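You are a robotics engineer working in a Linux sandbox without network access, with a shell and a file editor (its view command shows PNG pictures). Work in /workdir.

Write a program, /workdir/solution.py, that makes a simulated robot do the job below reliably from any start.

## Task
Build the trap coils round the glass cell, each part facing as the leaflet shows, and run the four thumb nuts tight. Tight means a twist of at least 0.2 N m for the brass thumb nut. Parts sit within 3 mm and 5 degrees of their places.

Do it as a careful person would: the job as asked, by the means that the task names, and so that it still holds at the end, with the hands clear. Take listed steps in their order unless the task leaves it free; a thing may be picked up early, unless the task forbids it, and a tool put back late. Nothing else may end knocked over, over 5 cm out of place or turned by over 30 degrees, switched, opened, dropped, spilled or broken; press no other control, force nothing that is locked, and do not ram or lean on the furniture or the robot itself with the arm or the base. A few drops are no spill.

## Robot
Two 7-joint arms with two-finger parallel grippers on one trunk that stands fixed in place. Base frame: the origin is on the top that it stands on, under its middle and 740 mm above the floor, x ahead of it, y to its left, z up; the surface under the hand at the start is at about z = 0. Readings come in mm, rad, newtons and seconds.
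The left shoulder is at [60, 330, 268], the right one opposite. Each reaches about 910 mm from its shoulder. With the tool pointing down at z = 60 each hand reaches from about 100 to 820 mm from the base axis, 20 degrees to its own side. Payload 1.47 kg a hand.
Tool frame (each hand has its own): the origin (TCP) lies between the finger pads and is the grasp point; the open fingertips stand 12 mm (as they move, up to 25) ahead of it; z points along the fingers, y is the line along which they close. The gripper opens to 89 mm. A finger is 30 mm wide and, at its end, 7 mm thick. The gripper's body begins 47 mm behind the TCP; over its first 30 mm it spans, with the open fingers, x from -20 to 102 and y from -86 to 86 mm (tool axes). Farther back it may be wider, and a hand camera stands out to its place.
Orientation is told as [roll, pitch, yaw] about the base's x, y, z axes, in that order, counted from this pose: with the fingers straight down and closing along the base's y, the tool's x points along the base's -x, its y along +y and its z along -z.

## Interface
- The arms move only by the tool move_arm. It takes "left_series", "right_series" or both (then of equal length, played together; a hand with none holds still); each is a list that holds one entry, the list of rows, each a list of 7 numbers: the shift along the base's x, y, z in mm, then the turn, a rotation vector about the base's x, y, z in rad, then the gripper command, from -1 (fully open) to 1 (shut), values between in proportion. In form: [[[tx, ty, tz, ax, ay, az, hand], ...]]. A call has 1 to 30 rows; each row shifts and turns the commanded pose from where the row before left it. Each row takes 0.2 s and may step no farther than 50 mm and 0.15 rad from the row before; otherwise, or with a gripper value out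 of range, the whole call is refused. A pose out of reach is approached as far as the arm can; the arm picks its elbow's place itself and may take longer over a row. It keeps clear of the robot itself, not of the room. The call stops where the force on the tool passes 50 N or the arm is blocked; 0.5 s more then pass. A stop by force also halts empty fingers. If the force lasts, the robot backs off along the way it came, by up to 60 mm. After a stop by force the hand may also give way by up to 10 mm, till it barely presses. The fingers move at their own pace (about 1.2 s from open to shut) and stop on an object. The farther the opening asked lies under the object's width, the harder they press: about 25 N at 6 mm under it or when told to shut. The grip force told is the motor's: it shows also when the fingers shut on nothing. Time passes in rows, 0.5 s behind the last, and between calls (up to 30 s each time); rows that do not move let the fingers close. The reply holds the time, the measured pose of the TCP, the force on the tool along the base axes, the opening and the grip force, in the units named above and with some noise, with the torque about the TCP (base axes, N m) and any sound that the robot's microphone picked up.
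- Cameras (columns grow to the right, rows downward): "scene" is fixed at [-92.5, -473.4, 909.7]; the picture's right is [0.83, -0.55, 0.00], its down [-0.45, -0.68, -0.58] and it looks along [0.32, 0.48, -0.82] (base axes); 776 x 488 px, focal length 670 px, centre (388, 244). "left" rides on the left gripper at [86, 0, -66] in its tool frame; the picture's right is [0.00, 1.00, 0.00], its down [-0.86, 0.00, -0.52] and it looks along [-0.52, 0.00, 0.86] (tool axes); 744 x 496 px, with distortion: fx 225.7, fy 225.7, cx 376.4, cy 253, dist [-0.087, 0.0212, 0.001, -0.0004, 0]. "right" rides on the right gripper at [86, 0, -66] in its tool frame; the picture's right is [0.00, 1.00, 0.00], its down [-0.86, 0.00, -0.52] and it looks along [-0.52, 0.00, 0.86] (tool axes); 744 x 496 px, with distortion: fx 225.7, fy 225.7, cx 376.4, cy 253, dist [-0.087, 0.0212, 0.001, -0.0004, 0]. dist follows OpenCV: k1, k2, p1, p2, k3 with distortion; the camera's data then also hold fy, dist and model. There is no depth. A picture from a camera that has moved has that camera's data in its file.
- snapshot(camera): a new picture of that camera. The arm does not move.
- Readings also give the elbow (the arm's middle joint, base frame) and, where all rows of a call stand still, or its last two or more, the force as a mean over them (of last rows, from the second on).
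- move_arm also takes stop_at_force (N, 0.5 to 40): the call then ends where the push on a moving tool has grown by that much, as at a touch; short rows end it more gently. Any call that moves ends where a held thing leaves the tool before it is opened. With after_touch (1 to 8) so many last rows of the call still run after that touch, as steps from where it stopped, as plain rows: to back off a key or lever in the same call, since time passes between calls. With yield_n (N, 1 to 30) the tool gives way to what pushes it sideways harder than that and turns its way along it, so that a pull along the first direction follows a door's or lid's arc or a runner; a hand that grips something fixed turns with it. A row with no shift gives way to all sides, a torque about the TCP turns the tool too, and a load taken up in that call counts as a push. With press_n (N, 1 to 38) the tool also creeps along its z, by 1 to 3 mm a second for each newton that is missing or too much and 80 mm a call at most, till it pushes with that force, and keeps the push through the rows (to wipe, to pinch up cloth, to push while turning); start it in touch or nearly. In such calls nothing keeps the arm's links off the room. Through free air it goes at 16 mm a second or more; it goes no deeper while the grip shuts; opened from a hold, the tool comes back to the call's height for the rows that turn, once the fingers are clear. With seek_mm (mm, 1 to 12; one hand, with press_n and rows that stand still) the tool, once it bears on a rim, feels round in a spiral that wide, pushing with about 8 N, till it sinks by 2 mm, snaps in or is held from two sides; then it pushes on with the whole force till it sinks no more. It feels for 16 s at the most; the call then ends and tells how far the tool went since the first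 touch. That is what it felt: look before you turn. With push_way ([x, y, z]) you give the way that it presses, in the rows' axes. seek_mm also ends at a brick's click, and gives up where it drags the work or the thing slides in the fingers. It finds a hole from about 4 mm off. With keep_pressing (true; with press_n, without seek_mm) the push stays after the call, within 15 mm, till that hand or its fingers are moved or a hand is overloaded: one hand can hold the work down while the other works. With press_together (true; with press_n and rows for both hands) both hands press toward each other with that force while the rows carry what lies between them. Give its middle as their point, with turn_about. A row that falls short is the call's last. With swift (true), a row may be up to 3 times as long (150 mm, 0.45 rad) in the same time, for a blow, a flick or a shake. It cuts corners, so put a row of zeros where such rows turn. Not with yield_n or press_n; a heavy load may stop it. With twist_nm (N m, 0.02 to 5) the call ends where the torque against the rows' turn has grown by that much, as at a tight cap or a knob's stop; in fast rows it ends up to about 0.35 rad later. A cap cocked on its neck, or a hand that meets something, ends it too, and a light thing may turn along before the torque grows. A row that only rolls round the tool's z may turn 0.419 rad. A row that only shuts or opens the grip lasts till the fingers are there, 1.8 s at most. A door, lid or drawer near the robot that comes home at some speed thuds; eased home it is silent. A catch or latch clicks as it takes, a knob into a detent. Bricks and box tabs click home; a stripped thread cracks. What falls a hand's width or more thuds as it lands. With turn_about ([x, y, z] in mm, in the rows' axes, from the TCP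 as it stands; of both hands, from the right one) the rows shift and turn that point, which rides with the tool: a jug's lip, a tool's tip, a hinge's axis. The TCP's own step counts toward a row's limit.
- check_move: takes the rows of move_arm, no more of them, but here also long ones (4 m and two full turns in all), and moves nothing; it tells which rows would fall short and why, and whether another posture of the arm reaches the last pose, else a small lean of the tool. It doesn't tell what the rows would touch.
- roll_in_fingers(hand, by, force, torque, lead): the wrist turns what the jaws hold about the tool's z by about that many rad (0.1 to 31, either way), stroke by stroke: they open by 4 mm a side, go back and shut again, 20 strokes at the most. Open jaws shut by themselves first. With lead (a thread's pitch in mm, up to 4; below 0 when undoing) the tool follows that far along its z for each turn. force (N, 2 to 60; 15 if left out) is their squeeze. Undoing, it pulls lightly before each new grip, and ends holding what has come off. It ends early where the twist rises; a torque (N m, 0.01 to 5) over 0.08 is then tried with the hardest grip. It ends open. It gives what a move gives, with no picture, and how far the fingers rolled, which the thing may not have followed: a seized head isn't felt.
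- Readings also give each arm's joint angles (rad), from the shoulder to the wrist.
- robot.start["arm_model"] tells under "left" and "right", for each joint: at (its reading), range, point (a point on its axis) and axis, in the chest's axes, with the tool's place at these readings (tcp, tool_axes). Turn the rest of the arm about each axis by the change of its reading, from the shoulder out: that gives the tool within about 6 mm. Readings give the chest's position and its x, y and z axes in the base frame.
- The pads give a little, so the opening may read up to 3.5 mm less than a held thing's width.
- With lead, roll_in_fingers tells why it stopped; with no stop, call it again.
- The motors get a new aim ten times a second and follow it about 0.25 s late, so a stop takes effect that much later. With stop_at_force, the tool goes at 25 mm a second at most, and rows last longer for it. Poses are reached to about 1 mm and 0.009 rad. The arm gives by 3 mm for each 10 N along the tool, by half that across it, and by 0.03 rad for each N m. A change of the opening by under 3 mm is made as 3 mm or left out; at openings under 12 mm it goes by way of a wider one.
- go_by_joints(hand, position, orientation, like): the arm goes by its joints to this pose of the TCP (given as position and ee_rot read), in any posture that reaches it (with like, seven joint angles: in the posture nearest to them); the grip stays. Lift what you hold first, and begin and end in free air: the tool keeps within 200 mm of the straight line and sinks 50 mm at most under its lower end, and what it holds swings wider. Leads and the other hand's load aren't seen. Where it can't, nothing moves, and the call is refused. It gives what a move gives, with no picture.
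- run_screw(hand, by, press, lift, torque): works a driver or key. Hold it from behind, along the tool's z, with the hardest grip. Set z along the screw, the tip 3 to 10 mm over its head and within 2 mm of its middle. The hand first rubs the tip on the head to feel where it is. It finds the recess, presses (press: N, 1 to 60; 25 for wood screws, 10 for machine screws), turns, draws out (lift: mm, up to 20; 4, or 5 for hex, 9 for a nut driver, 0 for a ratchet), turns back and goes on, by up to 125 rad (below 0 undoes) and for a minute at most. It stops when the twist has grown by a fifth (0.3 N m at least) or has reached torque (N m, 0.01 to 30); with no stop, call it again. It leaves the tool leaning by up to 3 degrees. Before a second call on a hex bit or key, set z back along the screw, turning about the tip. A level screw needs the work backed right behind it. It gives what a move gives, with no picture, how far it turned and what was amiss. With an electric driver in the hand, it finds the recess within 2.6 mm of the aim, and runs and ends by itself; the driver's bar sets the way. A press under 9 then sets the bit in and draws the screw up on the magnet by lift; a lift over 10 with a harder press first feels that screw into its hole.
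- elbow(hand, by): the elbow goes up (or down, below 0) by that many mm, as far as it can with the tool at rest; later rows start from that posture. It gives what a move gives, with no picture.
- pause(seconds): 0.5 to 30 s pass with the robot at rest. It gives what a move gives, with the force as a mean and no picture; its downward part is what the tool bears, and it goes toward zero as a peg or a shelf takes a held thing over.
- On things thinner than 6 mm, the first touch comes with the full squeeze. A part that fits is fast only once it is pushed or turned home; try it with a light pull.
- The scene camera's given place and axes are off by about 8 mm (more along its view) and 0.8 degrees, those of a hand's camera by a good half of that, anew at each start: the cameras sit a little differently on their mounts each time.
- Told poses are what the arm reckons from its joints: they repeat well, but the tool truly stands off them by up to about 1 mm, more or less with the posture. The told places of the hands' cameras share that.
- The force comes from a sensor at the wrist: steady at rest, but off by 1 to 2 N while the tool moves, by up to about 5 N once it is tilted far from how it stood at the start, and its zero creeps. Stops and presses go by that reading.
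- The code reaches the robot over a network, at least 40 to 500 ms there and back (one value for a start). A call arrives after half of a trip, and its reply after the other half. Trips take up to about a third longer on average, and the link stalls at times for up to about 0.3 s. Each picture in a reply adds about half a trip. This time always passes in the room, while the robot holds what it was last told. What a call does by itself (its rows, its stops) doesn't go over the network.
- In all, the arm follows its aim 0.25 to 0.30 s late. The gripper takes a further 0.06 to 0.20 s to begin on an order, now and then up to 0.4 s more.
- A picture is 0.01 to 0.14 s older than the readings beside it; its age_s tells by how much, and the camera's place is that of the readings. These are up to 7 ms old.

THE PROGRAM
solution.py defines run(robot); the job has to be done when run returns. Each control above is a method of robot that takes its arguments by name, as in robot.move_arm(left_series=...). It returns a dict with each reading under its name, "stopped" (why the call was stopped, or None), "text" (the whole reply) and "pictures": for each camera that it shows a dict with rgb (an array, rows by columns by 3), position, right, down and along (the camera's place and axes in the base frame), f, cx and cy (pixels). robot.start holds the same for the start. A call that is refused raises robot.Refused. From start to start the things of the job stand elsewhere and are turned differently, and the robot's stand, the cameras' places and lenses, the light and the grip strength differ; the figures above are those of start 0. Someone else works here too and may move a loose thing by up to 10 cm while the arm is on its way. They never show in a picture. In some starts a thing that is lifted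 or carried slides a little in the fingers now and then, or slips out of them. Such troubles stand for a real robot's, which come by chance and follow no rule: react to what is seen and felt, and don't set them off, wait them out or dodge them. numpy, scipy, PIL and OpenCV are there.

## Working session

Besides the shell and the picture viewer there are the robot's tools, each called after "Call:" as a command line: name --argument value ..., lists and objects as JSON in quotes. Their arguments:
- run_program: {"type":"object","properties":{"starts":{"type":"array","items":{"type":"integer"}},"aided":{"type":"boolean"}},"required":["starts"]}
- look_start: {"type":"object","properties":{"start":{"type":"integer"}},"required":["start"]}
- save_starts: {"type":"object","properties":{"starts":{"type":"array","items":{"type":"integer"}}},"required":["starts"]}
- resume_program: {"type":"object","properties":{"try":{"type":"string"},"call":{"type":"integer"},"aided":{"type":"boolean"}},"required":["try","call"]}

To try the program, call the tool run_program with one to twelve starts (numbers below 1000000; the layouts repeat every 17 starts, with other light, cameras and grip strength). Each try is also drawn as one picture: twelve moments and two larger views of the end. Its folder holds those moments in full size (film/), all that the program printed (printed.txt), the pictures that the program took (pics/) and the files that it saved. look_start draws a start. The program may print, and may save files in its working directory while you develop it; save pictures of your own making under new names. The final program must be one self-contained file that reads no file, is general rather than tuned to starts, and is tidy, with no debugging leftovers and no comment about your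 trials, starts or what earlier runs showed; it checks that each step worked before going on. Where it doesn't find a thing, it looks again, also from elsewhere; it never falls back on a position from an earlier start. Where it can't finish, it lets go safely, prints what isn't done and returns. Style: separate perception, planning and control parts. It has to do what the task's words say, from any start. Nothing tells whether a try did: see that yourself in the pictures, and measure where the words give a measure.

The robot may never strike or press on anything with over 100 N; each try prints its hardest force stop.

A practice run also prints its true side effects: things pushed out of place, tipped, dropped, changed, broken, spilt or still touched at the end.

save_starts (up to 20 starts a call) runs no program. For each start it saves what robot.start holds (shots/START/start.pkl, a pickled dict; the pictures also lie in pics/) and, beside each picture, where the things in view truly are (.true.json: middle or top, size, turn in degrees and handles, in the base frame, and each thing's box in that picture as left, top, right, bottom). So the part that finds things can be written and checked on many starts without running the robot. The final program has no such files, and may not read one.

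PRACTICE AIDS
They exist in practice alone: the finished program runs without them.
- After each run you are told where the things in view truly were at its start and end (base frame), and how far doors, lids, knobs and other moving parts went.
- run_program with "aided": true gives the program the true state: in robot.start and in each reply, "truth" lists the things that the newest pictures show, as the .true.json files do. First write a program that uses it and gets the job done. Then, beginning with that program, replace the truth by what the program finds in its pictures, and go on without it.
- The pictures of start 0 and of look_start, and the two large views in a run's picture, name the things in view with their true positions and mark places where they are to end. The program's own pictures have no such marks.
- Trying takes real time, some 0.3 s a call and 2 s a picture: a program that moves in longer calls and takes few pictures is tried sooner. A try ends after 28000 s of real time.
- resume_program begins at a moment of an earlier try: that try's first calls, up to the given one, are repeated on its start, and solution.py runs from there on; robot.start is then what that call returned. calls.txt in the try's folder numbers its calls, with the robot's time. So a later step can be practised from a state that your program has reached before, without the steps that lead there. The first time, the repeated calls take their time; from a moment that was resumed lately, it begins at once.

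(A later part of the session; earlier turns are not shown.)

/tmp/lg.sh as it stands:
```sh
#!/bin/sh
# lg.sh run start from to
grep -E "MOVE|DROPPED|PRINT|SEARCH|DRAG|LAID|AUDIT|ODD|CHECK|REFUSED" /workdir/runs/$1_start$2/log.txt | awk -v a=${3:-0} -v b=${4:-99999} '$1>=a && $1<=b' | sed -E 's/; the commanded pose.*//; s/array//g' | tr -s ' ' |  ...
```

Call:
run_program --starts '[77,78,79,80,81,82,83,84,85,86,87,88]'

```text
start 77: the program ran to its end; ended at 2303 s after 821 calls; force stops 0; side effects: none; picture: runs/032_start77/film.png
truly, at the start (base frame, mm): coil stand middle [389.0, 89.0, 57.0], turned -57.0 degrees; copper cooling plate middle [155.0, 227.0, 4.0], turned 7.0 degrees; red coil middle [134.0, 5.0, 10.0], turned -169.0 degrees; glass vacuum cell middle [241.0, 453.0, 22.0], turned 98.0 degrees; blue coil middle [397.0, -110.0, 10.0], turned -27.0 degrees; copper cooling plate middle [420.0, 302.0, 4.0], turned -78.0 degrees; black spacer middle [400.0, -233.0, 37.0], turned -167.0 degrees; black spacer middle [156.0, -312.0, 29.0], turned 71.0 degrees; black spacer middle [506.0, -218.0, 29.0], turned -51.0 degrees; black spacer middle [290.0, -361.0, 29.0], turned -92.0 degrees; brass thumb nut middle [91.0, -163.0, 8.0], turned -21.0 degrees; brass thumb nut middle [331.0, -332.0, 8.0], turned 168.0 degrees; brass thumb nut middle [566.0, -261.0, 8.0], turned -5.0 degrees; brass thumb nut middle [442.0, -387.0, 8.0], turned 67.0 degrees; peg board middle [340.0, -245.0, 12.0], turned -90.0 degrees; coil leaflet middle [617.0, 116.0, 133.0], turned -90.0 degrees
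truly, at the end (base frame, mm): coil stand middle [389.0, 89.0, 57.0], turned -58.0 degrees; copper cooling plate middle [368.0, 83.0, 101.0], turned -57.0 degrees; red coil middle [374.0, 75.0, 38.0], turned -58.0 degrees; glass vacuum cell middle [404.0, 99.0, 70.0], turned -58.0 degrees; blue coil middle [373.0, 74.0, 87.0], turned -58.0 degrees; copper cooling plate middle [368.0, 82.0, 25.0], turned -58.0 degrees; black spacer middle [359.0, 23.0, 63.0], turned -120.0 degrees; black spacer middle [427.0, 65.0, 63.0], turned -1.0 degrees; black spacer middle [384.0, 133.0, 63.0], turned 56.0 degrees; black spacer middle [317.0, 90.0, 63.0], turned -74.0 degrees; brass thumb nut middle [427.0, 65.0, 112.0], turned -94.0 degrees; brass thumb nut middle [316.0, 90.0, 112.0], turned -78.0 degrees; brass thumb nut middle [384.0, 133.0, 112.0], turned 16.0 degrees; brass thumb nut middle [359.0, 22.0, 112.0], turned 95.0 degrees; splitter cube middle [239.0, -832.0, 45.0], turned -90.0 degrees; mirror mount middle [171.0, -832.0, 49.0], turned -90.0 degrees
671 Spacer: it is out of reach.
992 Copper plate: the fingers didn't close on it.
1059 Copper plate: the fingers didn't close on it.
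1127 Copper plate: the fingers didn't close on it.
2296 The trap coils are built and the four thumb nuts are tight.

start 78: the program ran to its end; ended at 1583 s after 574 calls; force stops 0; side effects: none; picture: runs/032_start78/film.png
truly, at the start (base frame, mm): coil stand middle [345.0, -18.0, 57.0], turned -106.0 degrees; copper cooling plate middle [279.0, 200.0, 4.0], turned -2.0 degrees; red coil middle [274.0, -211.0, 10.0], turned -102.0 degrees; glass vacuum cell middle [120.0, 74.0, 22.0], turned -1.0 degrees; blue coil middle [419.0, -188.0, 10.0], turned -88.0 degrees; copper cooling plate middle [435.0, 214.0, 4.0], turned -75.0 degrees; black spacer middle [433.0, -341.0, 37.0], turned 75.0 degrees; black spacer middle [132.0, -405.0, 29.0], turned 54.0 degrees; black spacer middle [464.0, -459.0, 29.0], turned 46.0 degrees; black spacer middle [59.0, -110.0, 29.0], turned -52.0 degrees; brass thumb nut middle [327.0, -502.0, 8.0], turned 168.0 degrees; brass thumb nut middle [597.0, -278.0, 8.0], turned -6.0 degrees; brass thumb nut middle [496.0, -364.0, 8.0], turned -100.0 degrees; brass thumb nut middle [410.0, -461.0, 8.0], turned 106.0 degrees; coil leaflet middle [619.0, -10.0, 133.0], turned -90.0 degrees; peg board middle [340.0, -345.0, 12.0], turned -90.0 degrees
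truly, at the end (base frame, mm): coil stand middle [345.0, -18.0, 57.0], turned -106.0 degrees; copper cooling plate middle [327.0, -7.0, 25.0], turned -105.0 degrees; red coil middle [323.0, -16.0, 38.0], turned -106.0 degrees; glass vacuum cell middle [363.0, -23.0, 70.0], turned -105.0 degrees; blue coil middle [324.0, -17.0, 87.0], turned -105.0 degrees; copper cooling plate middle [327.0, -7.0, 101.0], turned -106.0 degrees; black spacer middle [276.0, -40.0, 63.0], turned 133.0 degrees; black spacer middle [353.0, -61.0, 63.0], turned 175.0 degrees; black spacer middle [374.0, 16.0, 63.0], turned 137.0 degrees; brass thumb nut middle [276.0, -40.0, 112.0], turned -136.0 degrees; brass thumb nut middle [353.0, -62.0, 112.0], turned 94.0 degrees; brass thumb nut middle [374.0, 15.0, 112.0], turned -87.0 degrees; brass thumb nut middle [297.0, 37.0, 112.0], turned 146.0 degrees; peg board middle [340.0, -345.0, 12.0], turned -90.0 degrees
1575 The trap coils are built and the four thumb nuts are tight.

start 79: the program ran to its end; ended at 1739 s after 681 calls; force stops 0; side effects: none; picture: runs/032_start79/film.png
truly, at the start (base frame, mm): coil stand middle [359.0, 90.0, 57.0], turned -76.0 degrees; copper cooling plate middle [70.0, 153.0, 4.0], turned -43.0 degrees; red coil middle [183.0, -78.0, 10.0], turned 14.0 degrees; glass vacuum cell middle [227.0, 350.0, 22.0], turned 168.0 degrees; blue coil middle [343.0, -104.0, 10.0], turned -111.0 degrees; copper cooling plate middle [464.0, 401.0, 4.0], turned -125.0 degrees; black spacer middle [185.0, -170.0, 29.0], turned -28.0 degrees; black spacer middle [600.0, -178.0, 29.0], turned 31.0 degrees; black spacer middle [565.0, -315.0, 29.0], turned 37.0 degrees; black spacer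 middle [485.0, -66.0, 29.0], turned -98.0 degrees; brass thumb nut middle [469.0, -139.0, 8.0], turned 78.0 degrees; brass thumb nut middle [434.0, -359.0, 8.0], turned 75.0 degrees; brass thumb nut middle [265.0, -372.0, 8.0], turned 65.0 degrees; brass thumb nut middle [283.0, -240.0, 16.0], turned 96.0 degrees; peg board middle [340.0, -245.0, 12.0], turned -90.0 degrees; coil leaflet middle [619.0, 90.0, 133.0], turned -90.0 degrees
truly, at the end (base frame, mm): coil stand middle [359.0, 90.0, 57.0], turned -76.0 degrees; copper cooling plate middle [336.0, 91.0, 101.0], turned -76.0 degrees; red coil middle [340.0, 82.0, 38.0], turned -76.0 degrees; glass vacuum cell middle [377.0, 94.0, 70.0], turned -76.0 degrees; blue coil middle [340.0, 81.0, 87.0], turned -76.0 degrees; copper cooling plate middle [338.0, 91.0, 25.0], turned -76.0 degrees; black spacer middle [388.0, 56.0, 63.0], turned -133.0 degrees; black spacer middle [291.0, 114.0, 63.0], turned -180.0 degrees; black spacer middle [309.0, 37.0, 63.0], turned 96.0 degrees; brass thumb nut middle [368.0, 134.0, 112.0], turned 47.0 degrees; brass thumb nut middle [309.0, 37.0, 112.0], turned 102.0 degrees; brass thumb nut middle [387.0, 56.0, 112.0], turned 90.0 degrees; brass thumb nut middle [290.0, 114.0, 112.0], turned 69.0 degrees; splitter cube middle [239.0, -832.0, 45.0], turned -90.0 degrees; mirror mount middle [171.0, -832.0, 49.0], turned -90.0 degrees; peg board middle [340.0, -245.0, 12.0], turned -90.0 degrees
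446 Spacer: it doesn't go on.
1731 The trap coils are built and the four thumb nuts are tight.

start 80: the program ran to its end; ended at 1965 s after 874 calls; force stops 0; side effects: none; picture: runs/032_start80/film.png
truly, at the start (base frame, mm): coil stand middle [362.0, 108.0, 57.0], turned -178.0 degrees; copper cooling plate middle [157.0, 195.0, 4.0], turned -89.0 degrees; red coil middle [240.0, -71.0, 10.0], turned 91.0 degrees; glass vacuum cell middle [202.0, 404.0, 22.0], turned 20.0 degrees; blue coil middle [187.0, 54.0, 10.0], turned 6.0 degrees; copper cooling plate middle [406.0, 423.0, 4.0], turned 119.0 degrees; black spacer middle [345.0, -328.0, 29.0], turned -148.0 degrees; black spacer middle [459.0, -355.0, 29.0], turned 35.0 degrees; black spacer middle [376.0, -37.0, 29.0], turned 102.0 degrees; black spacer middle [218.0, -302.0, 29.0], turned -128.0 degrees; brass thumb nut middle [562.0, -217.0, 8.0], turned -3.0 degrees; brass thumb nut middle [309.0, -380.0, 8.0], turned 150.0 degrees; brass thumb nut middle [293.0, -162.0, 11.0], turned 145.0 degrees; brass thumb nut middle [344.0, -174.0, 16.0], turned 92.0 degrees; coil leaflet middle [614.0, 50.0, 133.0], turned -90.0 degrees; peg board middle [372.0, -217.0, 12.0], turned -87.0 degrees
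truly, at the end (base frame, mm): coil stand middle [362.0, 108.0, 57.0], turned -178.0 degrees; copper cooling plate middle [368.0, 128.0, 101.0], turned -178.0 degrees; red coil middle [358.0, 129.0, 38.0], turned -178.0 degrees; glass vacuum cell middle [362.0, 90.0, 70.0], turned -178.0 degrees; blue coil middle [357.0, 128.0, 87.0], turned -178.0 degrees; copper cooling plate middle [367.0, 129.0, 25.0], turned -178.0 degrees; black spacer middle [403.0, 91.0, 63.0], turned -132.0 degrees; black spacer middle [400.0, 171.0, 63.0], turned 82.0 degrees; black spacer middle [320.0, 167.0, 63.0], turned 127.0 degrees; black spacer middle [324.0, 87.0, 63.0], turned -140.0 degrees; brass thumb nut middle [400.0, 170.0, 112.0], turned 118.0 degrees; brass thumb nut middle [320.0, 167.0, 112.0], turned -164.0 degrees; brass thumb nut middle [323.0, 87.0, 112.0], turned 150.0 degrees; brass thumb nut middle [403.0, 90.0, 112.0], turned 112.0 degrees; splitter cube middle [239.0, -832.0, 45.0], turned -90.0 degrees; mirror mount middle [171.0, -832.0, 49.0], turned -90.0 degrees
474 Glass cell: it doesn't go on.
1957 The trap coils are built and the four thumb nuts are tight.

start 81: the program ran to its end; ended at 1813 s after 710 calls; force stops 0; side effects: none; picture: runs/032_start81/film.png
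truly, at the start (base frame, mm): coil stand middle [413.0, 90.0, 57.0], turned 166.0 degrees; copper cooling plate middle [219.0, 198.0, 4.0], turned -20.0 degrees; red coil middle [275.0, -89.0, 10.0], turned -90.0 degrees; glass vacuum cell middle [393.0, 408.0, 22.0], turned 44.0 degrees; blue coil middle [419.0, -108.0, 10.0], turned -19.0 degrees; copper cooling plate middle [370.0, 279.0, 4.0], turned 173.0 degrees; black spacer middle [204.0, -252.0, 29.0], turned 29.0 degrees; black spacer middle [252.0, -313.0, 37.0], turned 24.0 degrees; black spacer middle [487.0, -293.0, 7.0], turned 85.0 degrees; black spacer middle [331.0, -239.0, 37.0], turned -27.0 degrees; brass thumb nut middle [187.0, 51.0, 8.0], turned 113.0 degrees; brass thumb nut middle [87.0, -9.0, 8.0], turned -117.0 degrees; brass thumb nut middle [321.0, -277.0, 16.0], turned 99.0 degrees; brass thumb nut middle [270.0, -243.0, 16.0], turned -137.0 degrees; coil leaflet middle [619.0, 90.0, 133.0], turned -90.0 degrees; peg board middle [352.0, -281.0, 12.0], turned -89.0 degrees
truly, at the end (base frame, mm): coil stand middle [413.0, 90.0, 57.0], turned 166.0 degrees; copper cooling plate middle [424.0, 109.0, 101.0], turned 167.0 degrees; red coil middle [414.0, 111.0, 38.0], turned 166.0 degrees; glass vacuum cell middle [409.0, 72.0, 70.0], turned 167.0 degrees; blue coil middle [414.0, 111.0, 87.0], turned 166.0 degrees; copper cooling plate middle [423.0, 109.0, 25.0], turned 167.0 degrees; black spacer middle [465.0, 140.0, 63.0], turned -180.0 degrees; black spacer middle [447.0, 63.0, 63.0], turned -78.0 degrees; black spacer middle [370.0, 81.0, 63.0], turned -126.0 degrees; black spacer middle [388.0, 159.0, 63.0], turned 65.0 degrees; brass thumb nut middle [388.0, 159.0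, 112.0], turned 111.0 degrees; brass thumb nut middle [369.0, 81.0, 112.0], turned 168.0 degrees; brass thumb nut middle [466.0, 140.0, 112.0], turned 173.0 degrees; brass thumb nut middle [447.0, 62.0, 112.0], turned -118.0 degrees; peg board middle [351.0, -281.0, 12.0], turned -89.0 degrees; splitter cube middle [239.0, -832.0, 45.0], turned -90.0 degrees
153 Copper plate: things are no longer where they were.
1807 The trap coils are built and the four thumb nuts are tight.

start 82: the program ran to its end; ended at 1767 s after 679 calls; force stops 0; side effects: none; picture: runs/032_start82/film.png
truly, at the start (base frame, mm): coil stand middle [345.0, -91.0, 57.0], turned -179.0 degrees; copper cooling plate middle [142.0, 69.0, 4.0], turned 85.0 degrees; red coil middle [287.0, -310.0, 10.0], turned -85.0 degrees; glass vacuum cell middle [373.0, 268.0, 22.0], turned 26.0 degrees; blue coil middle [421.0, -321.0, 10.0], turned 179.0 degrees; copper cooling plate middle [425.0, 80.0, 4.0], turned -90.0 degrees; black spacer middle [462.0, -419.0, 29.0], turned 173.0 degrees; black spacer middle [192.0, -198.0, 29.0], turned 145.0 degrees; black spacer middle [224.0, -471.0, 37.0], turned 16.0 degrees; black spacer middle [364.0, -431.0, 37.0], turned -170.0 degrees; brass thumb nut middle [519.0, -500.0, 8.0], turned -118.0 degrees; brass thumb nut middle [423.0, -229.0, 8.0], turned -136.0 degrees; brass thumb nut middle [226.0, -43.0, 8.0], turned -102.0 degrees; brass thumb nut middle [124.0, -435.0, 8.0], turned -156.0 degrees; coil leaflet middle [596.0, -95.0, 133.0], turned -92.0 degrees; peg board middle [312.0, -440.0, 12.0], turned -91.0 degrees
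truly, at the end (base frame, mm): coil stand middle [345.0, -91.0, 57.0], turned -179.0 degrees; copper cooling plate middle [351.0, -71.0, 101.0], turned -179.0 degrees; red coil middle [341.0, -71.0, 39.0], turned -179.0 degrees; glass vacuum cell middle [346.0, -110.0, 70.0], turned -179.0 degrees; blue coil middle [341.0, -71.0, 87.0], turned -179.0 degrees; copper cooling plate middle [351.0, -71.0, 25.0], turned -179.0 degrees; black spacer middle [304.0, -32.0, 63.0], turned 176.0 degrees; black spacer middle [306.0, -112.0, 63.0], turned 30.0 degrees; black spacer middle [383.0, -30.0, 63.0], turned 112.0 degrees; black spacer middle [385.0, -109.0, 63.0], turned -140.0 degrees; brass thumb nut middle [303.0, -31.0, 112.0], turned -87.0 degrees; brass thumb nut middle [385.0, -109.0, 112.0], turned -160.0 degrees; brass thumb nut middle [383.0, -29.0, 112.0], turned -7.0 degrees; brass thumb nut middle [305.0, -111.0, 112.0], turned -82.0 degrees; peg board middle [312.0, -440.0, 12.0], turned -91.0 degrees; scrap tray middle [275.0, 820.0, 13.0], turned -90.0 degrees
473 Spacer: it slipped out of the fingers.
1760 The trap coils are built and the four thumb nuts are tight.

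start 83: the program ran to its end; ended at 1021 s after 554 calls; force stops 0; side effects: none; picture: runs/032_start83/film.png
truly, at the start (base frame, mm): coil stand middle [217.0, 194.0, 57.0], turned 1.0 degrees; copper cooling plate middle [272.0, 404.0, 4.0], turned -38.0 degrees; red coil middle [286.0, 8.0, 10.0], turned -82.0 degrees; glass vacuum cell middle [232.0, 567.0, 22.0], turned 117.0 degrees; blue coil middle [428.0, -7.0, 10.0], turned -107.0 degrees; copper cooling plate middle [417.0, 343.0, 4.0], turned -85.0 degrees; black spacer middle [366.0, -171.0, 37.0], turned 178.0 degrees; black spacer middle [471.0, -96.0, 29.0], turned 2.0 degrees; black spacer middle [390.0, -278.0, 29.0], turned 14.0 degrees; brass thumb nut middle [625.0, -130.0, 8.0], turned -4.0 degrees; brass thumb nut middle [170.0, -130.0, 8.0], turned -65.0 degrees; brass thumb nut middle [511.0, -185.0, 8.0], turned -35.0 degrees; peg board middle [340.0, -145.0, 12.0], turned -90.0 degrees; coil leaflet middle [619.0, 190.0, 133.0], turned -90.0 degrees
truly, at the end (base frame, mm): coil stand middle [217.0, 194.0, 57.0], turned 1.0 degrees; copper cooling plate middle [272.0, 404.0, 4.0], turned -38.0 degrees; red coil middle [221.0, 173.0, 39.0], turned 1.0 degrees; glass vacuum cell middle [440.0, 301.0, 22.0], turned 90.0 degrees; blue coil middle [428.0, -7.0, 10.0], turned -107.0 degrees; copper cooling plate middle [211.0, 172.0, 25.0], turned 1.0 degrees; black spacer middle [366.0, -171.0, 37.0], turned 178.0 degrees; black spacer middle [142.0, -245.0, 29.0], turned 90.0 degrees; black spacer middle [471.0, -96.0, 29.0], turned 2.0 degrees; black spacer middle [390.0, -278.0, 29.0], turned 14.0 degrees; brass thumb nut middle [625.0, -130.0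, 8.0], turned -4.0 degrees; brass thumb nut middle [170.0, -130.0, 8.0], turned -65.0 degrees; brass thumb nut middle [511.0, -185.0, 8.0], turned -35.0 degrees; splitter cube middle [239.0, -732.0, 45.0], turned -90.0 degrees; mirror mount middle [171.0, -732.0, 49.0], turned -90.0 degrees; orange photodiode middle [87.0, -732.0, 56.0], turned -90.0 degrees
126 One view is left out: the right hand was stopped on its way.
189 Copper plate: it slipped out of the fingers.
676 Glass cell: it slipped out of the fingers.
1018 Not finished, since all attempts with a glass cell failed. Not done: mounting 1 glass cell, mounting 4 spacers, mounting 1 blue coil, mounting 1 copper plate, mounting 4 thumb nuts, making sure that 4 of the nuts are tight.

start 84: the program ran to its end; ended at 1836 s after 694 calls; force stops 0; side effects: none; picture: runs/032_start84/film.png
truly, at the start (base frame, mm): coil stand middle [252.0, 36.0, 57.0], turned -94.0 degrees; copper cooling plate middle [285.0, 263.0, 4.0], turned -174.0 degrees; red coil middle [171.0, -129.0, 10.0], turned -89.0 degrees; glass vacuum cell middle [387.0, 43.0, 22.0], turned 178.0 degrees; blue coil middle [317.0, -147.0, 10.0], turned 94.0 degrees; copper cooling plate middle [428.0, 340.0, 4.0], turned -79.0 degrees; black spacer middle [438.0, -332.0, 29.0], turned -35.0 degrees; black spacer middle [-10.0, -237.0, 29.0], turned -29.0 degrees; black spacer middle [274.0, -231.0, 29.0], turned -33.0 degrees; black spacer middle [66.0, -143.0, 29.0], turned -87.0 degrees; brass thumb nut middle [120.0, 59.0, 8.0], turned 152.0 degrees; brass thumb nut middle [5.0, -189.0, 8.0], turned 110.0 degrees; brass thumb nut middle [358.0, -329.0, 8.0], turned -138.0 degrees; brass thumb nut middle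 [278.0, -388.0, 16.0], turned 69.0 degrees; coil leaflet middle [519.0, 40.0, 133.0], turned -90.0 degrees; peg board middle [236.0, -338.0, 12.0], turned -90.0 degrees
truly, at the end (base frame, mm): coil stand middle [252.0, 36.0, 57.0], turned -94.0 degrees; copper cooling plate middle [231.0, 43.0, 101.0], turned -94.0 degrees; red coil middle [230.0, 33.0, 38.0], turned -94.0 degrees; glass vacuum cell middle [270.0, 35.0, 70.0], turned -94.0 degrees; blue coil middle [231.0, 33.0, 87.0], turned -94.0 degrees; copper cooling plate middle [231.0, 43.0, 25.0], turned -94.0 degrees; black spacer middle [188.0, 0.0, 63.0], turned 37.0 degrees; black spacer middle [268.0, -6.0, 63.0], turned 177.0 degrees; black spacer middle [274.0, 75.0, 63.0], turned 22.0 degrees; black spacer middle [194.0, 80.0, 63.0], turned 0.0 degrees; brass thumb nut middle [188.0, 1.0, 112.0], turned -110.0 degrees; brass thumb nut middle [268.0, -5.0, 112.0], turned -151.0 degrees; brass thumb nut middle [194.0, 80.0, 112.0], turned -103.0 degrees; brass thumb nut middle [273.0, 75.0, 112.0], turned 139.0 degrees; peg board middle [236.0, -338.0, 12.0], turned -90.0 degrees
1829 The trap coils are built and the four thumb nuts are tight.

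start 85: the program ran to its end; ended at 1747 s after 677 calls; force stops 0; side effects: none; picture: runs/032_start85/film.png
truly, at the start (base frame, mm): coil stand middle [380.0, 109.0, 57.0], turned -9.0 degrees; copper cooling plate middle [80.0, 182.0, 4.0], turned 101.0 degrees; red coil middle [269.0, -69.0, 10.0], turned -95.0 degrees; glass vacuum cell middle [218.0, 98.0, 22.0], turned 24.0 degrees; blue coil middle [401.0, -70.0, 10.0], turned 3.0 degrees; copper cooling plate middle [363.0, 339.0, 4.0], turned 67.0 degrees; black spacer middle [103.0, -45.0, 29.0], turned 155.0 degrees; black spacer middle [397.0, -159.0, 29.0], turned -152.0 degrees; black spacer middle [400.0, -335.0, 7.0], turned 179.0 degrees; black spacer middle [305.0, -331.0, 29.0], turned -25.0 degrees; brass thumb nut middle [134.0, -88.0, 8.0], turned 5.0 degrees; brass thumb nut middle [290.0, -164.0, 8.0], turned 22.0 degrees; brass thumb nut middle [235.0, -305.0, 11.0], turned -122.0 degrees; brass thumb nut middle [374.0, -233.0, 16.0], turned -155.0 degrees; coil leaflet middle [605.0, 113.0, 133.0], turned -88.0 degrees; peg board middle [340.0, -245.0, 12.0], turned -90.0 degrees
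truly, at the end (base frame, mm): coil stand middle [380.0, 109.0, 57.0], turned -9.0 degrees; copper cooling plate middle [370.0, 88.0, 101.0], turned -9.0 degrees; red coil middle [381.0, 87.0, 38.0], turned -9.0 degrees; glass vacuum cell middle [383.0, 127.0, 70.0], turned -9.0 degrees; blue coil middle [381.0, 88.0, 87.0], turned -9.0 degrees; copper cooling plate middle [371.0, 89.0, 25.0], turned -9.0 degrees; black spacer middle [331.0, 55.0, 63.0], turned -167.0 degrees; black spacer middle [344.0, 134.0, 63.0], turned -176.0 degrees; black spacer middle [423.0, 121.0, 63.0], turned -76.0 degrees; black spacer middle [410.0, 42.0, 63.0], turned -48.0 degrees; brass thumb nut middle [410.0, 42.0, 112.0], turned -51.0 degrees; brass thumb nut middle [331.0, 55.0, 112.0], turned 24.0 degrees; brass thumb nut middle [422.0, 121.0, 112.0], turned -116.0 degrees; brass thumb nut middle [344.0, 134.0, 112.0], turned -178.0 degrees; splitter cube middle [239.0, -832.0, 45.0], turned -90.0 degrees; mirror mount middle [171.0, -832.0, 49.0], turned -90.0 degrees
1741 The trap coils are built and the four thumb nuts are tight.

start 86: the program ran to its end; ended at 1677 s after 666 calls; force stops 0; side effects: none; picture: runs/032_start86/film.png
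truly, at the start (base frame, mm): coil stand middle [341.0, 198.0, 57.0], turned -87.0 degrees; copper cooling plate middle [223.0, 419.0, 4.0], turned -129.0 degrees; red coil middle [272.0, 20.0, 10.0], turned -75.0 degrees; glass vacuum cell middle [365.0, 555.0, 22.0], turned -5.0 degrees; blue coil middle [415.0, 11.0, 10.0], turned -90.0 degrees; copper cooling plate middle [386.0, 361.0, 4.0], turned -74.0 degrees; black spacer middle [223.0, -110.0, 29.0], turned -95.0 degrees; black spacer middle [624.0, -117.0, 29.0], turned 55.0 degrees; black spacer middle [140.0, 137.0, 29.0], turned 70.0 degrees; black spacer middle [464.0, 164.0, 29.0], turned 2.0 degrees; brass thumb nut middle [359.0, -118.0, 16.0], turned -56.0 degrees; brass thumb nut middle [173.0, -172.0, 8.0], turned 135.0 degrees; brass thumb nut middle [542.0, -15.0, 8.0], turned 99.0 degrees; peg board middle [340.0, -145.0, 12.0], turned -90.0 degrees; coil leaflet middle [606.0, 232.0, 133.0], turned -92.0 degrees
truly, at the end (base frame, mm): coil stand middle [341.0, 198.0, 57.0], turned -87.0 degrees; copper cooling plate middle [320.0, 203.0, 101.0], turned -87.0 degrees; red coil middle [321.0, 193.0, 38.0], turned -87.0 degrees; glass vacuum cell middle [360.0, 199.0, 70.0], turned -87.0 degrees; blue coil middle [321.0, 193.0, 87.0], turned -87.0 degrees; copper cooling plate middle [320.0, 203.0, 25.0], turned -87.0 degrees; black spacer middle [282.0, 155.0, 63.0], turned -92.0 degrees; black spacer middle [279.0, 236.0, 63.0], turned 102.0 degrees; black spacer middle [363.0, 159.0, 63.0], turned 58.0 degrees; black spacer middle [358.0, 239.0, 63.0], turned -40.0 degrees; brass thumb nut middle [283.0, 155.0, 112.0], turned -72.0 degrees; brass thumb nut middle [278.0, 235.0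, 112.0], turned 131.0 degrees; brass thumb nut middle [362.0, 159.0, 112.0], turned 17.0 degrees; brass thumb nut middle [358.0, 239.0, 112.0], turned 159.0 degrees; splitter cube middle [239.0, -732.0, 45.0], turned -90.0 degrees; mirror mount middle [171.0, -732.0, 49.0], turned -90.0 degrees
1670 The trap coils are built and the four thumb nuts are tight.

start 87: the program ran to its end; ended at 1945 s after 676 calls; force stops 0; side effects: none; picture: runs/032_start87/film.png
truly, at the start (base frame, mm): coil stand middle [298.0, 18.0, 57.0], turned -85.0 degrees; copper cooling plate middle [240.0, 239.0, 4.0], turned -69.0 degrees; red coil middle [100.0, -133.0, 10.0], turned -40.0 degrees; glass vacuum cell middle [358.0, 368.0, 22.0], turned -165.0 degrees; blue coil middle [289.0, -156.0, 10.0], turned 117.0 degrees; copper cooling plate middle [387.0, 177.0, 4.0], turned -83.0 degrees; black spacer middle [218.0, -307.0, 37.0], turned -38.0 degrees; black spacer middle [274.0, -423.0, 7.0], turned 173.0 degrees; black spacer middle [256.0, -427.0, 29.0], turned 40.0 degrees; black spacer middle [275.0, -300.0, 37.0], turned -129.0 degrees; brass thumb nut middle [602.0, -390.0, 8.0], turned -51.0 degrees; brass thumb nut middle [396.0, -244.0, 8.0], turned 141.0 degrees; brass thumb nut middle [431.0, -481.0, 8.0], turned 179.0 degrees; brass thumb nut middle [496.0, -239.0, 8.0], turned 120.0 degrees; coil leaflet middle [577.0, 42.0, 133.0], turned -88.0 degrees; peg board middle [247.0, -325.0, 12.0], turned -100.0 degrees
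truly, at the end (base frame, mm): coil stand middle [298.0, 18.0, 57.0], turned -85.0 degrees; copper cooling plate middle [276.0, 22.0, 101.0], turned -85.0 degrees; red coil middle [277.0, 12.0, 38.0], turned -85.0 degrees; glass vacuum cell middle [316.0, 19.0, 70.0], turned -85.0 degrees; blue coil middle [277.0, 13.0, 87.0], turned -85.0 degrees; copper cooling plate middle [276.0, 22.0, 25.0], turned -85.0 degrees; black spacer middle [233.0, 53.0, 63.0], turned 42.0 degrees; black spacer middle [321.0, -20.0, 63.0], turned -62.0 degrees; brass thumb nut middle [320.0, -20.0, 112.0], turned -3.0 degrees; brass thumb nut middle [241.0, -27.0, 112.0], turned 161.0 degrees; brass thumb nut middle [233.0, 52.0, 112.0], turned -136.0 degrees; brass thumb nut middle [313.0, 59.0, 112.0], turned 127.0 degrees; peg board middle [247.0, -325.0, 12.0], turned -100.0 degrees
1937 The trap coils are built and the four thumb nuts are tight.

start 88: the program ran to its end; ended at 1754 s after 675 calls; force stops 0; side effects: none; picture: runs/032_start88/film.png
truly, at the start (base frame, mm): coil stand middle [380.0, -225.0, 57.0], turned -106.0 degrees; copper cooling plate middle [156.0, -126.0, 4.0], turned 140.0 degrees; red coil middle [275.0, -389.0, 10.0], turned -90.0 degrees; glass vacuum cell middle [219.0, 40.0, 22.0], turned 42.0 degrees; blue coil middle [438.0, -399.0, 10.0], turned 173.0 degrees; copper cooling plate middle [526.0, 112.0, 4.0], turned -129.0 degrees; black spacer middle [485.0, -613.0, 29.0], turned 20.0 degrees; black spacer middle [412.0, -640.0, 29.0], turned -58.0 degrees; black spacer middle [205.0, -484.0, 29.0], turned -118.0 degrees; black spacer middle [309.0, -560.0, 37.0], turned 159.0 degrees; brass thumb nut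 middle [559.0, -492.0, 8.0], turned 136.0 degrees; brass thumb nut middle [383.0, -503.0, 16.0], turned 16.0 degrees; brass thumb nut middle [135.0, -622.0, 8.0], turned -39.0 degrees; brass thumb nut middle [164.0, -299.0, 8.0], turned -54.0 degrees; coil leaflet middle [619.0, -210.0, 133.0], turned -90.0 degrees
truly, at the end (base frame, mm): coil stand middle [380.0, -225.0, 57.0], turned -106.0 degrees; copper cooling plate middle [362.0, -212.0, 25.0], turned -106.0 degrees; red coil middle [359.0, -223.0, 38.0], turned -106.0 degrees; glass vacuum cell middle [398.0, -230.0, 70.0], turned -106.0 degrees; blue coil middle [359.0, -223.0, 87.0], turned -106.0 degrees; copper cooling plate middle [362.0, -214.0, 101.0], turned -106.0 degrees; black spacer middle [409.0, -192.0, 63.0], turned 124.0 degrees; black spacer middle [332.0, -170.0, 63.0], turned 75.0 degrees; black spacer middle [387.0, -269.0, 63.0], turned -177.0 degrees; black spacer middle [311.0, -246.0, 63.0], turned -143.0 degrees; brass thumb nut middle [332.0, -170.0, 112.0], turned -156.0 degrees; brass thumb nut middle [409.0, -192.0, 112.0], turned 46.0 degrees; brass thumb nut middle [310.0, -247.0, 112.0], turned 16.0 degrees; brass thumb nut middle [387.0, -269.0, 112.0], turned 166.0 degrees; peg board middle [340.0, -545.0, 12.0], turned -90.0 degrees; scrap tray middle [275.0, 720.0, 13.0], turned -90.0 degrees
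1292 Thumb nut: it is out of reach.
1747 The trap coils are built and the four thumb nuts are tight.
```

```bash
cd /workdir; /tmp/lg.sh 032 83 100 1100 210 | grep -v rejoint
```

```text
 125.5 c55 ODD move_arm None {'right hand out of reach, approached as far as the arm can': 'row 4 (row 4: the arm would meet the other arm; short by 0.0 mm and 0.14 rad)'}
 125.5 c55 PRINT One view is left out: the right hand was stopped on its way.
 161.2 c70 MOVE copper plate [417.2 335.99 4. ] arm 1 seat from t0 w30.5 roll0.00 lean 0 0 twist 1.6 4.0 D254
 188.7 c84 ODD move_arm stopped in row 6 (left hand): the held thing left the tool
 188.7 c84 PRINT Copper plate: it slipped out of the fingers.
 204.3 c94 SEARCH [20, 21, 22] MISSING [] copper plate [417. 336. 4.] t0
 204.3 c95 MOVE copper plate [417.28 336.36 4. ] arm 1 seat from t0 w30.5 roll0.00 lean 0 0 twist 1.7 4.0 D254
 265.4 c124 MOVE red coil [284.97 11.9 9.5 ] arm 1 seat from t0 w30.7 roll0.00 lean 0 0 twist 2.7 4.0 D302
 313.6 c153 MOVE glass cell [200.3 550.23 22. ] arm 1 relay [405. 300. 0.] t0 from t0 w30.0 roll0.00 lean 0 0 twist 2.6 3.2 D186
 361.4 c176 MOVE glass cell [404.72 299.9 22. ] arm 1 relay [405. 300. 0.] t0 from t0 w30.0 roll0.00 lean 0 0 twist 3.2 3.2 D270
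 393.2 c194 MOVE glass cell [405.2 299.83 22. ] arm 1 relay [405. 300. 0.] t0 from t0 w30.0 roll0.00 lean 0 0 twist 3.2 3.2 D271
 431.2 c217 MOVE glass cell [405.25 300. 22. ] arm 1 relay [405. 300. 0.] t0 from t0 w30.0 roll0.00 lean 0 0 twist 3.2 3.2 D271
 463.6 c236 MOVE glass cell [404.8 300.66 22. ] arm 1 relay [405. 300. 0.] t0 from t0 w30.0 roll0.00 lean 0 0 twist 3.2 3.2 D270
 495.3 c254 MOVE glass cell [404.95 299.98 22. ] arm 1 relay [405. 300. 0.] t0 from t0 w30.0 roll0.00 lean 0 0 twist 3.2 3.2 D271
 526.9 c272 MOVE glass cell [405.26 299.85 22. ] arm 1 relay [405. 300. 0.] t0 from t0 w30.0 roll0.00 lean 0 0 twist 3.2 3.2 D271
 563.7 c294 MOVE glass cell [404.79 300.42 22. ] arm 1 relay [405. 300. 0.] t0 from t0 w30.0 roll0.00 lean 0 0 twist 3.2 3.2 D270
 595.7 c312 MOVE glass cell [404.47 300.36 22. ] arm 1 relay [405. 300. 0.] t0 from t0 w30.0 roll0.00 lean 0 0 twist 3.2 3.2 D270
 627.2 c330 MOVE glass cell [405.25 300.07 22. ] arm 1 relay [405. 300. 0.] t0 from t0 w30.0 roll0.00 lean 0 0 twist 3.2 3.2 D271
 660.1 c349 MOVE glass cell [405.03 300.34 22. ] arm 1 relay [405. 300. 0.] t0 from t0 w30.0 roll0.00 lean 0 0 twist 3.2 3.2 D271
 675.5 c358 ODD move_arm stopped in row 6 (left hand): the held thing left the tool
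 675.5 c358 PRINT Glass cell: it slipped out of the fingers.
 693.3 c368 SEARCH [50, 51, 52] MISSING [] glass cell [399. 297. 22.] t0
 693.3 c369 MOVE glass cell [399.17 297.33 22. ] arm 1 relay [405. 300. 0.] t0 from t0 w30.0 roll0.00 lean 0 0 twist 3.4 3.2 D265
 736.1 c387 MOVE glass cell [404.51 300.22 22. ] arm 1 relay [405. 300. 0.] t0 from t0 w30.0 roll0.00 lean 0 0 twist 3.2 3.2 D270
 772.8 c409 MOVE glass cell [405.02 300.02 22. ] arm 1 relay [405. 300. 0.] t0 from t0 w30.0 roll0.00 lean 0 0 twist 3.2 3.2 D271
 811.7 c433 MOVE glass cell [404.86 300.28 22. ] arm 1 relay [405. 300. 0.] t0 from t0 w30.0 roll0.00 lean 0 0 twist 3.2 3.2 D270
 843.0 c451 MOVE glass cell [404.43 300.3 22. ] arm 1 relay [405. 300. 0.] t0 from t0 w30.0 roll0.00 lean 0 0 twist 3.2 3.2 D270
 881.1 c474 MOVE glass cell [404.71 300.33 22. ] arm 1 relay [405. 300. 0.] t0 from t0 w30.0 roll0.00 lean 0 0 twist 3.2 3.2 D270
 914.1 c493 MOVE glass cell [404.47 300.23 22. ] arm 1 relay [405. 300. 0.] t0 from t0 w30.0 roll0.00 lean 0 0 twist 3.2 3.2 D270
 948.3 c513 MOVE glass cell [404.88 300.36 22. ] arm 1 relay [405. 300. 0.] t0 from t0 w30.0 roll0.00 lean 0 0 twist 3.2 3.2 D270
 986.3 c536 MOVE glass cell [404.79 300.04 22. ] arm 1 relay [405. 300. 0.] t0 from t0 w30.0 roll0.00 lean 0 0 twist 3.2 3.2 D270
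 1018.1 c553 PRINT Not finished, since all attempts with a glass cell failed. Not done: mounting 1 glass cell, mounting 4 spacers, mounting 1 blue coil, mounting 1 copper plate, mounting 4 thumb nuts, making su
```

```bash
cd /workdir && /tmp/lg.sh 032 77 500 1300 210 | grep -v rejoint; awk '$1>=955 && $1<=1000' runs/032_start77/log.txt | cut -c1-220
```

```text
 501.3 c298 CHECK ['row 12, 13, 14, 15, 16 (row 12: the arm would meet the other arm; short by 63.0 mm and 0.192 rad; another posture of the arm reaches the last pose)']
 501.3 c299 CHECK ['row 9, 10, 11, 12 (row 9: the arm would meet the other arm; short by 63.0 mm and 0.14 rad; another posture of the arm reaches the last pose)']
 512.5 c301 CHECK ["row 9, 10, 11 (row 9: the arm would meet the robot's body; short by 9.0 mm and 0.035 rad; another posture of the arm reaches the last pose)"]
 518.4 c303 CHECK ['row 11, 12, 13, 14 (row 11: the arm would meet the other arm; short by 63.0 mm and 0.017 rad; another posture of the arm reaches the last pose)']
 524.5 c305 CHECK ["row 8 (row 8: the arm would meet the robot's body; short by 42.0 mm and 0.0 rad; another posture of the arm reaches the last pose)"]
 530.5 c307 CHECK ['row 10, 11, 12, 13, 14, 15 (row 10: the arm would meet the other arm; short by 36.0 mm and 0.035 rad; another posture of the arm reaches the last pose']
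 536.6 c309 CHECK ["row 12, 13 (row 12: the arm would meet the robot's body; short by 72.0 mm and 0.0 rad; another posture of the arm reaches the last pose)"]
 542.9 c311 CHECK ['row 11, 12, 13, 14, 15, 16 (row 11: the arm would meet the other arm; short by 78.0 mm and 0.017 rad; another posture of the arm reaches the last pose']
 549.2 c313 CHECK ["row 11, 12 (row 11: the arm would meet the robot's body; short by 97.0 mm and 0.0 rad; another posture of the arm reaches the last pose)"]
 556.0 c315 CHECK ['row 12, 13, 14, 15, 16 (row 12: the arm would meet the other arm; short by 69.0 mm and 0.052 rad; another posture of the arm reaches the last pose)']
 562.8 c317 CHECK ["row 11, 12 (row 11: the arm would meet the robot's body; short by 56.0 mm and 0.0 rad; another posture of the arm reaches the last pose)"]
 569.9 c319 CHECK ['row 11, 12, 13, 14 (row 11: the arm would meet the other arm; short by 80.0 mm and 0.157 rad; another posture of the arm reaches the last pose)']
 577.2 c321 CHECK ["row 12, 13 (row 12: the arm would meet the robot's body; short by 53.0 mm and 0.0 rad; another posture of the arm reaches the last pose)"]
 584.6 c323 CHECK ['row 10, 11, 12, 13 (row 10: the arm would meet the other arm; short by 80.0 mm and 0.07 rad; another posture of the arm reaches the last pose)']
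 592.1 c325 CHECK ["row 12, 13 (row 12: the arm would meet the robot's body; short by 52.0 mm and 0.0 rad; another posture of the arm reaches the last pose)"]
 592.1 c326 CHECK ["row 9, 10 (row 9: the arm would meet the robot's body; short by 50.0 mm and 0.0 rad; another posture of the arm reaches the last pose)"]
 606.6 c328 CHECK ['row 10, 11, 12, 13, 14, 15, 16, 17, 18, 19, 20, 21, 22, 23 (row 10: the arm would meet the other arm; short by 92.0 mm and 0.332 rad; another posture ']
 606.6 c329 CHECK ['row 12, 13, 14, 15, 21, 22, 23, 24 (row 12: the arm would meet the other arm; short by 47.0 mm and 0.087 rad; another posture of the arm reaches the l']
 621.2 c331 CHECK ["row 10, 11 (row 10: the arm would meet the robot's body; short by 58.0 mm and 0.0 rad; another posture of the arm reaches the last pose)"]
 629.1 c333 CHECK ['row 11, 12, 13, 14 (row 11: the arm would meet the other arm; short by 13.0 mm and 0.017 rad; another posture of the arm reaches the last pose)']
 636.8 c335 CHECK ["row 9, 10, 11 (row 9: the arm would meet the robot's body; short by 8.0 mm and 0.035 rad; another posture of the arm reaches the last pose)"]
 636.8 c336 CHECK ["row 13, 14 (row 13: the arm would meet the robot's body; short by 114.0 mm and 0.0 rad; another posture of the arm reaches the last pose)"]
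 651.5 c338 CHECK ['row 12, 13, 14, 15, 16 (row 12: the arm would meet the other arm; short by 70.0 mm and 0.052 rad; another posture of the arm reaches the last pose)']
 660.4 c340 MOVE spacer [ 154.75 -312.15 28.8 ] arm -1 seat from t0 w15.2 roll0.00 lean 45 45 twist 3.2 1.4 D232
 670.5 c346 ODD move_arm None {'right hand out of reach, approached as far as the arm can': "row 1 (row 1: the arm would meet the robot's body; short by 4.0 mm and 0.0 rad)"}
 671.4 c347 PRINT Spacer: it is out of reach.
 684.3 c350 CHECK ['row 10, 11, 12, 13, 14 (row 10: the arm would meet the other arm; short by 35.0 mm and 0.087 rad; another posture of the arm reaches the last pose)']
 693.5 c352 CHECK ["row 11, 12, 13 (row 11: the arm would meet the robot's body; short by 12.0 mm and 0.052 rad; another posture of the arm reaches the last pose)"]
 693.5 c353 CHECK ["row 13, 14 (row 13: the arm would meet the robot's body; short by 69.0 mm and 0.0 rad; another posture of the arm reaches the last pose)"]
 709.6 c355 CHECK ['row 11, 12, 13, 14, 15, 16 (row 11: the arm would meet the other arm; short by 26.0 mm and 0.087 rad; another posture of the arm reaches the last pose']
 709.6 c356 CHECK ['row 10, 11, 12, 13, 14, 15 (row 10: the arm would meet the other arm; short by 65.0 mm and 0.122 rad; another posture of the arm reaches the last pose']
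 726.9 c358 CHECK ["row 11, 12 (row 11: the arm would meet the robot's body; short by 50.0 mm and 0.0 rad; another posture of the arm reaches the last pose)"]
 735.5 c360 CHECK ['row 11, 12, 13, 14, 15 (row 11: the arm would meet the other arm; short by 82.0 mm and 0.227 rad; another posture of the arm reaches the last pose)']
 745.0 c362 CHECK ["row 13, 14 (row 13: the arm would meet the robot's body; short by 51.0 mm and 0.0 rad; another posture of the arm reaches the last pose)"]
 745.0 c363 CHECK ["row 11, 12 (row 11: the arm would meet the robot's body; short by 55.0 mm and 0.0 rad; another posture of the arm reaches the last pose)"]
 763.8 c365 CHECK ['row 12, 13, 14 (row 12: the arm would meet the other arm; short by 12.0 mm and 0.017 rad; another posture of the arm reaches the last pose)']
 774.0 c367 CHECK ["row 11, 12 (row 11: the arm would meet the robot's body; short by 103.0 mm and 0.0 rad; another posture of the arm reaches the last pose)"]
 784.1 c369 CHECK ['row 10, 11, 12, 13, 14 (row 10: the arm would meet the other arm; short by 42.0 mm and 0.017 rad; another posture of the arm reaches the last pose)']
 793.9 c371 CHECK ["row 13, 14 (row 13: the arm would meet the robot's body; short by 73.0 mm and 0.0 rad; another posture of the arm reaches the last pose)"]
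 793.9 c372 CHECK ["row 11, 12 (row 11: the arm would meet the robot's body; short by 73.0 mm and 0.0 rad; another posture of the arm reaches the last pose)"]
 813.8 c374 CHECK ['row 12, 13, 14, 15, 16 (row 12: the arm would meet the other arm; short by 58.0 mm and 0.052 rad; another posture of the arm reaches the last pose)']
 813.8 c375 CHECK ['row 10, 11, 12, 13, 14 (row 10: the arm would meet the other arm; short by 76.0 mm and 0.175 rad; another posture of the arm reaches the last pose)']
 835.0 c377 CHECK ["row 10, 11 (row 10: the arm would meet the robot's body; short by 57.0 mm and 0.0 rad; another posture of the arm reaches the last pose)"]
 846.0 c379 CHECK ['row 9, 10, 11, 12, 17, 18, 19, 20, 21 (row 9: the arm would meet the other arm; short by 46.0 mm and 0.087 rad; another posture of the arm reaches the']
 846.0 c380 CHECK ['row 12, 13, 14, 15, 16, 17 (row 12: the arm would meet the other arm; short by 58.0 mm and 0.035 rad; another posture of the arm reaches the last pose']
 866.6 c382 MOVE spacer [ 153.35 -313.11 28.8 ] arm -1 seat from t0 w15.2 roll0.00 lean 15 15 twist 3.2 1.5 D112
 922.4 c417 MOVE blue coil [ 391.78 -107.89 9.5 ] arm 1 seat from t0 w30.7 roll0.00 lean 0 0 twist 3.6 2.9 D486
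 967.2 c446 CHECK ['row 9, 11 (row 9: the arm would meet the other arm; short by 11.0 mm and 0.017 rad; another posture of the arm reaches the last pose)']
 968.6 c448 MOVE copper plate [159.84 226.74 4. ] arm 1 seat from t0 w30.5 roll0.00 lean 10 10 twist 2.5 1.4 D122
 991.8 c461 PRINT Copper plate: the fingers didn't close on it.
 1030.2 c476 SEARCH [46, 47, 48] MISSING [] copper plate [158. 218. 4.] t0
 1030.2 c477 MOVE copper plate [158.16 217.63 4. ] arm 1 seat from t0 w30.5 roll0.00 lean 10 10 twist 2.7 1.4 D128
 1058.8 c489 PRINT Copper plate: the fingers didn't close on it.
 1094.8 c504 SEARCH [50, 51, 52] MISSING [] copper plate [158. 209. 4.] t0
 1094.8 c505 MOVE copper plate [158.25 209.01 4. ] arm 1 seat from t0 w30.5 roll0.00 lean 10 10 twist 2.9 1.4 D132
 1127.1 c520 PRINT Copper plate: the fingers didn't close on it.
 1144.1 c530 SEARCH [54, 55, 56] MISSING [] copper plate [161. 199. 4.] t0
 1156.7 c532 MOVE copper plate [161.33 199.24 4. ] arm -1 seat from t0 w30.5 roll0.00 lean 0 0 twist 2.6 1.2 D448
 1195.2 c557 MOVE thumb nut [ 440.52 -387.83 7.5 ] arm -1 seat from t0 w25.2 roll0.00 lean 0 0 twist 3.0 3.1 D309
  955.9 c437   lower 121.2 l p[346.99  62.49 122.  ] F[ 1.3 -0.2 -3.4] w30.5 tw2.79
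  955.9 c437   bear 122.00 l p[346.99  62.49 122.  ] F[ 1.3 -0.2 -3.4] w30.5 tw2.79
  955.9 c437   TRY feel [347.84  62.25 128.16] sunk 6.16
  957.2 c438   lower 110.4 l p[346.99  62.49 111.5 ] F[ 1.4 -0.1 -3.4] w30.5 tw2.81
  958.9 c439   lower 104.4 l p[347.29  62.29 106.2 ] F[ 0.2  0.  -0.9] w30.5 tw2.82
  958.9 c439   SLIDE True -0.16
  960.0 c440   grip 41.0 l p[346.89  62.19 105.3 ] F[0.5 0.1 0.6] w41.3 tw2.82
  963.0 c444   view 44 l p[346.69  62.19 185.  ] F[ 0.7 -0.1  0.5] w41.3 tw2.71
  963.0 c444   refit inspect blue coil q0.67 d[-0.23 -0.59  0.11] r[ 0.    0.   -0.05]
  967.2 c446 CHECK ['row 9, 11 (row 9: the arm would meet the other arm; short by 11.0 mm and 0.017 rad; another posture of the arm reaches the last pose)']
  968.6 c448 MOVE copper plate [159.84 226.74   4.  ] arm 1 seat from t0 w30.5 roll0.00 lean 10 10 twist 2.5 1.4 D122
  976.2 c450   lower 101.8 l p[187.39 226.49 102.  ] F[ 0.7 -0.3  0.8] w41.3 tw2.20
  977.1 c452   view 45 l p[187.39 226.39 102.3 ] F[ 0.8 -0.3  0.7] w41.3 tw2.20
  977.1 c452   review *copper plate [-0.35  0.35] q0.81
  985.4 c456   settle 4 miss 0.20 l p[186.89 226.19  39.  ] F[ 0.9 -0.8  0.8] w41.3 tw3.24
  986.5 c457   lower 31.4 l p[186.89 225.99  32.5 ] F[ 0.7 -0.2  0.8] w41.3 tw3.25
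  987.6 c458   lower 28.4 l p[186.49 226.49  29.3 ] F[ 0.7 -0.2  0.8] w41.3 tw3.26
  989.0 c459   grip 0.0 l p[187.29 225.89  32.6 ] F[ 0.1  1.3 12.9] w24.5 tw3.25
  990.7 c460   grip 41.0 l p[187.19 225.79  32.6 ] F[ 0.7 -0.4  0.6] w40.8 tw3.25
  991.8 c461   lower 37.8 l p[186.09 226.59  38.8 ] F[ 0.8 -0.1  0.6] w40.8 tw3.25
  991.8 c461 PRINT Copper plate: the fingers didn't close on it.
```

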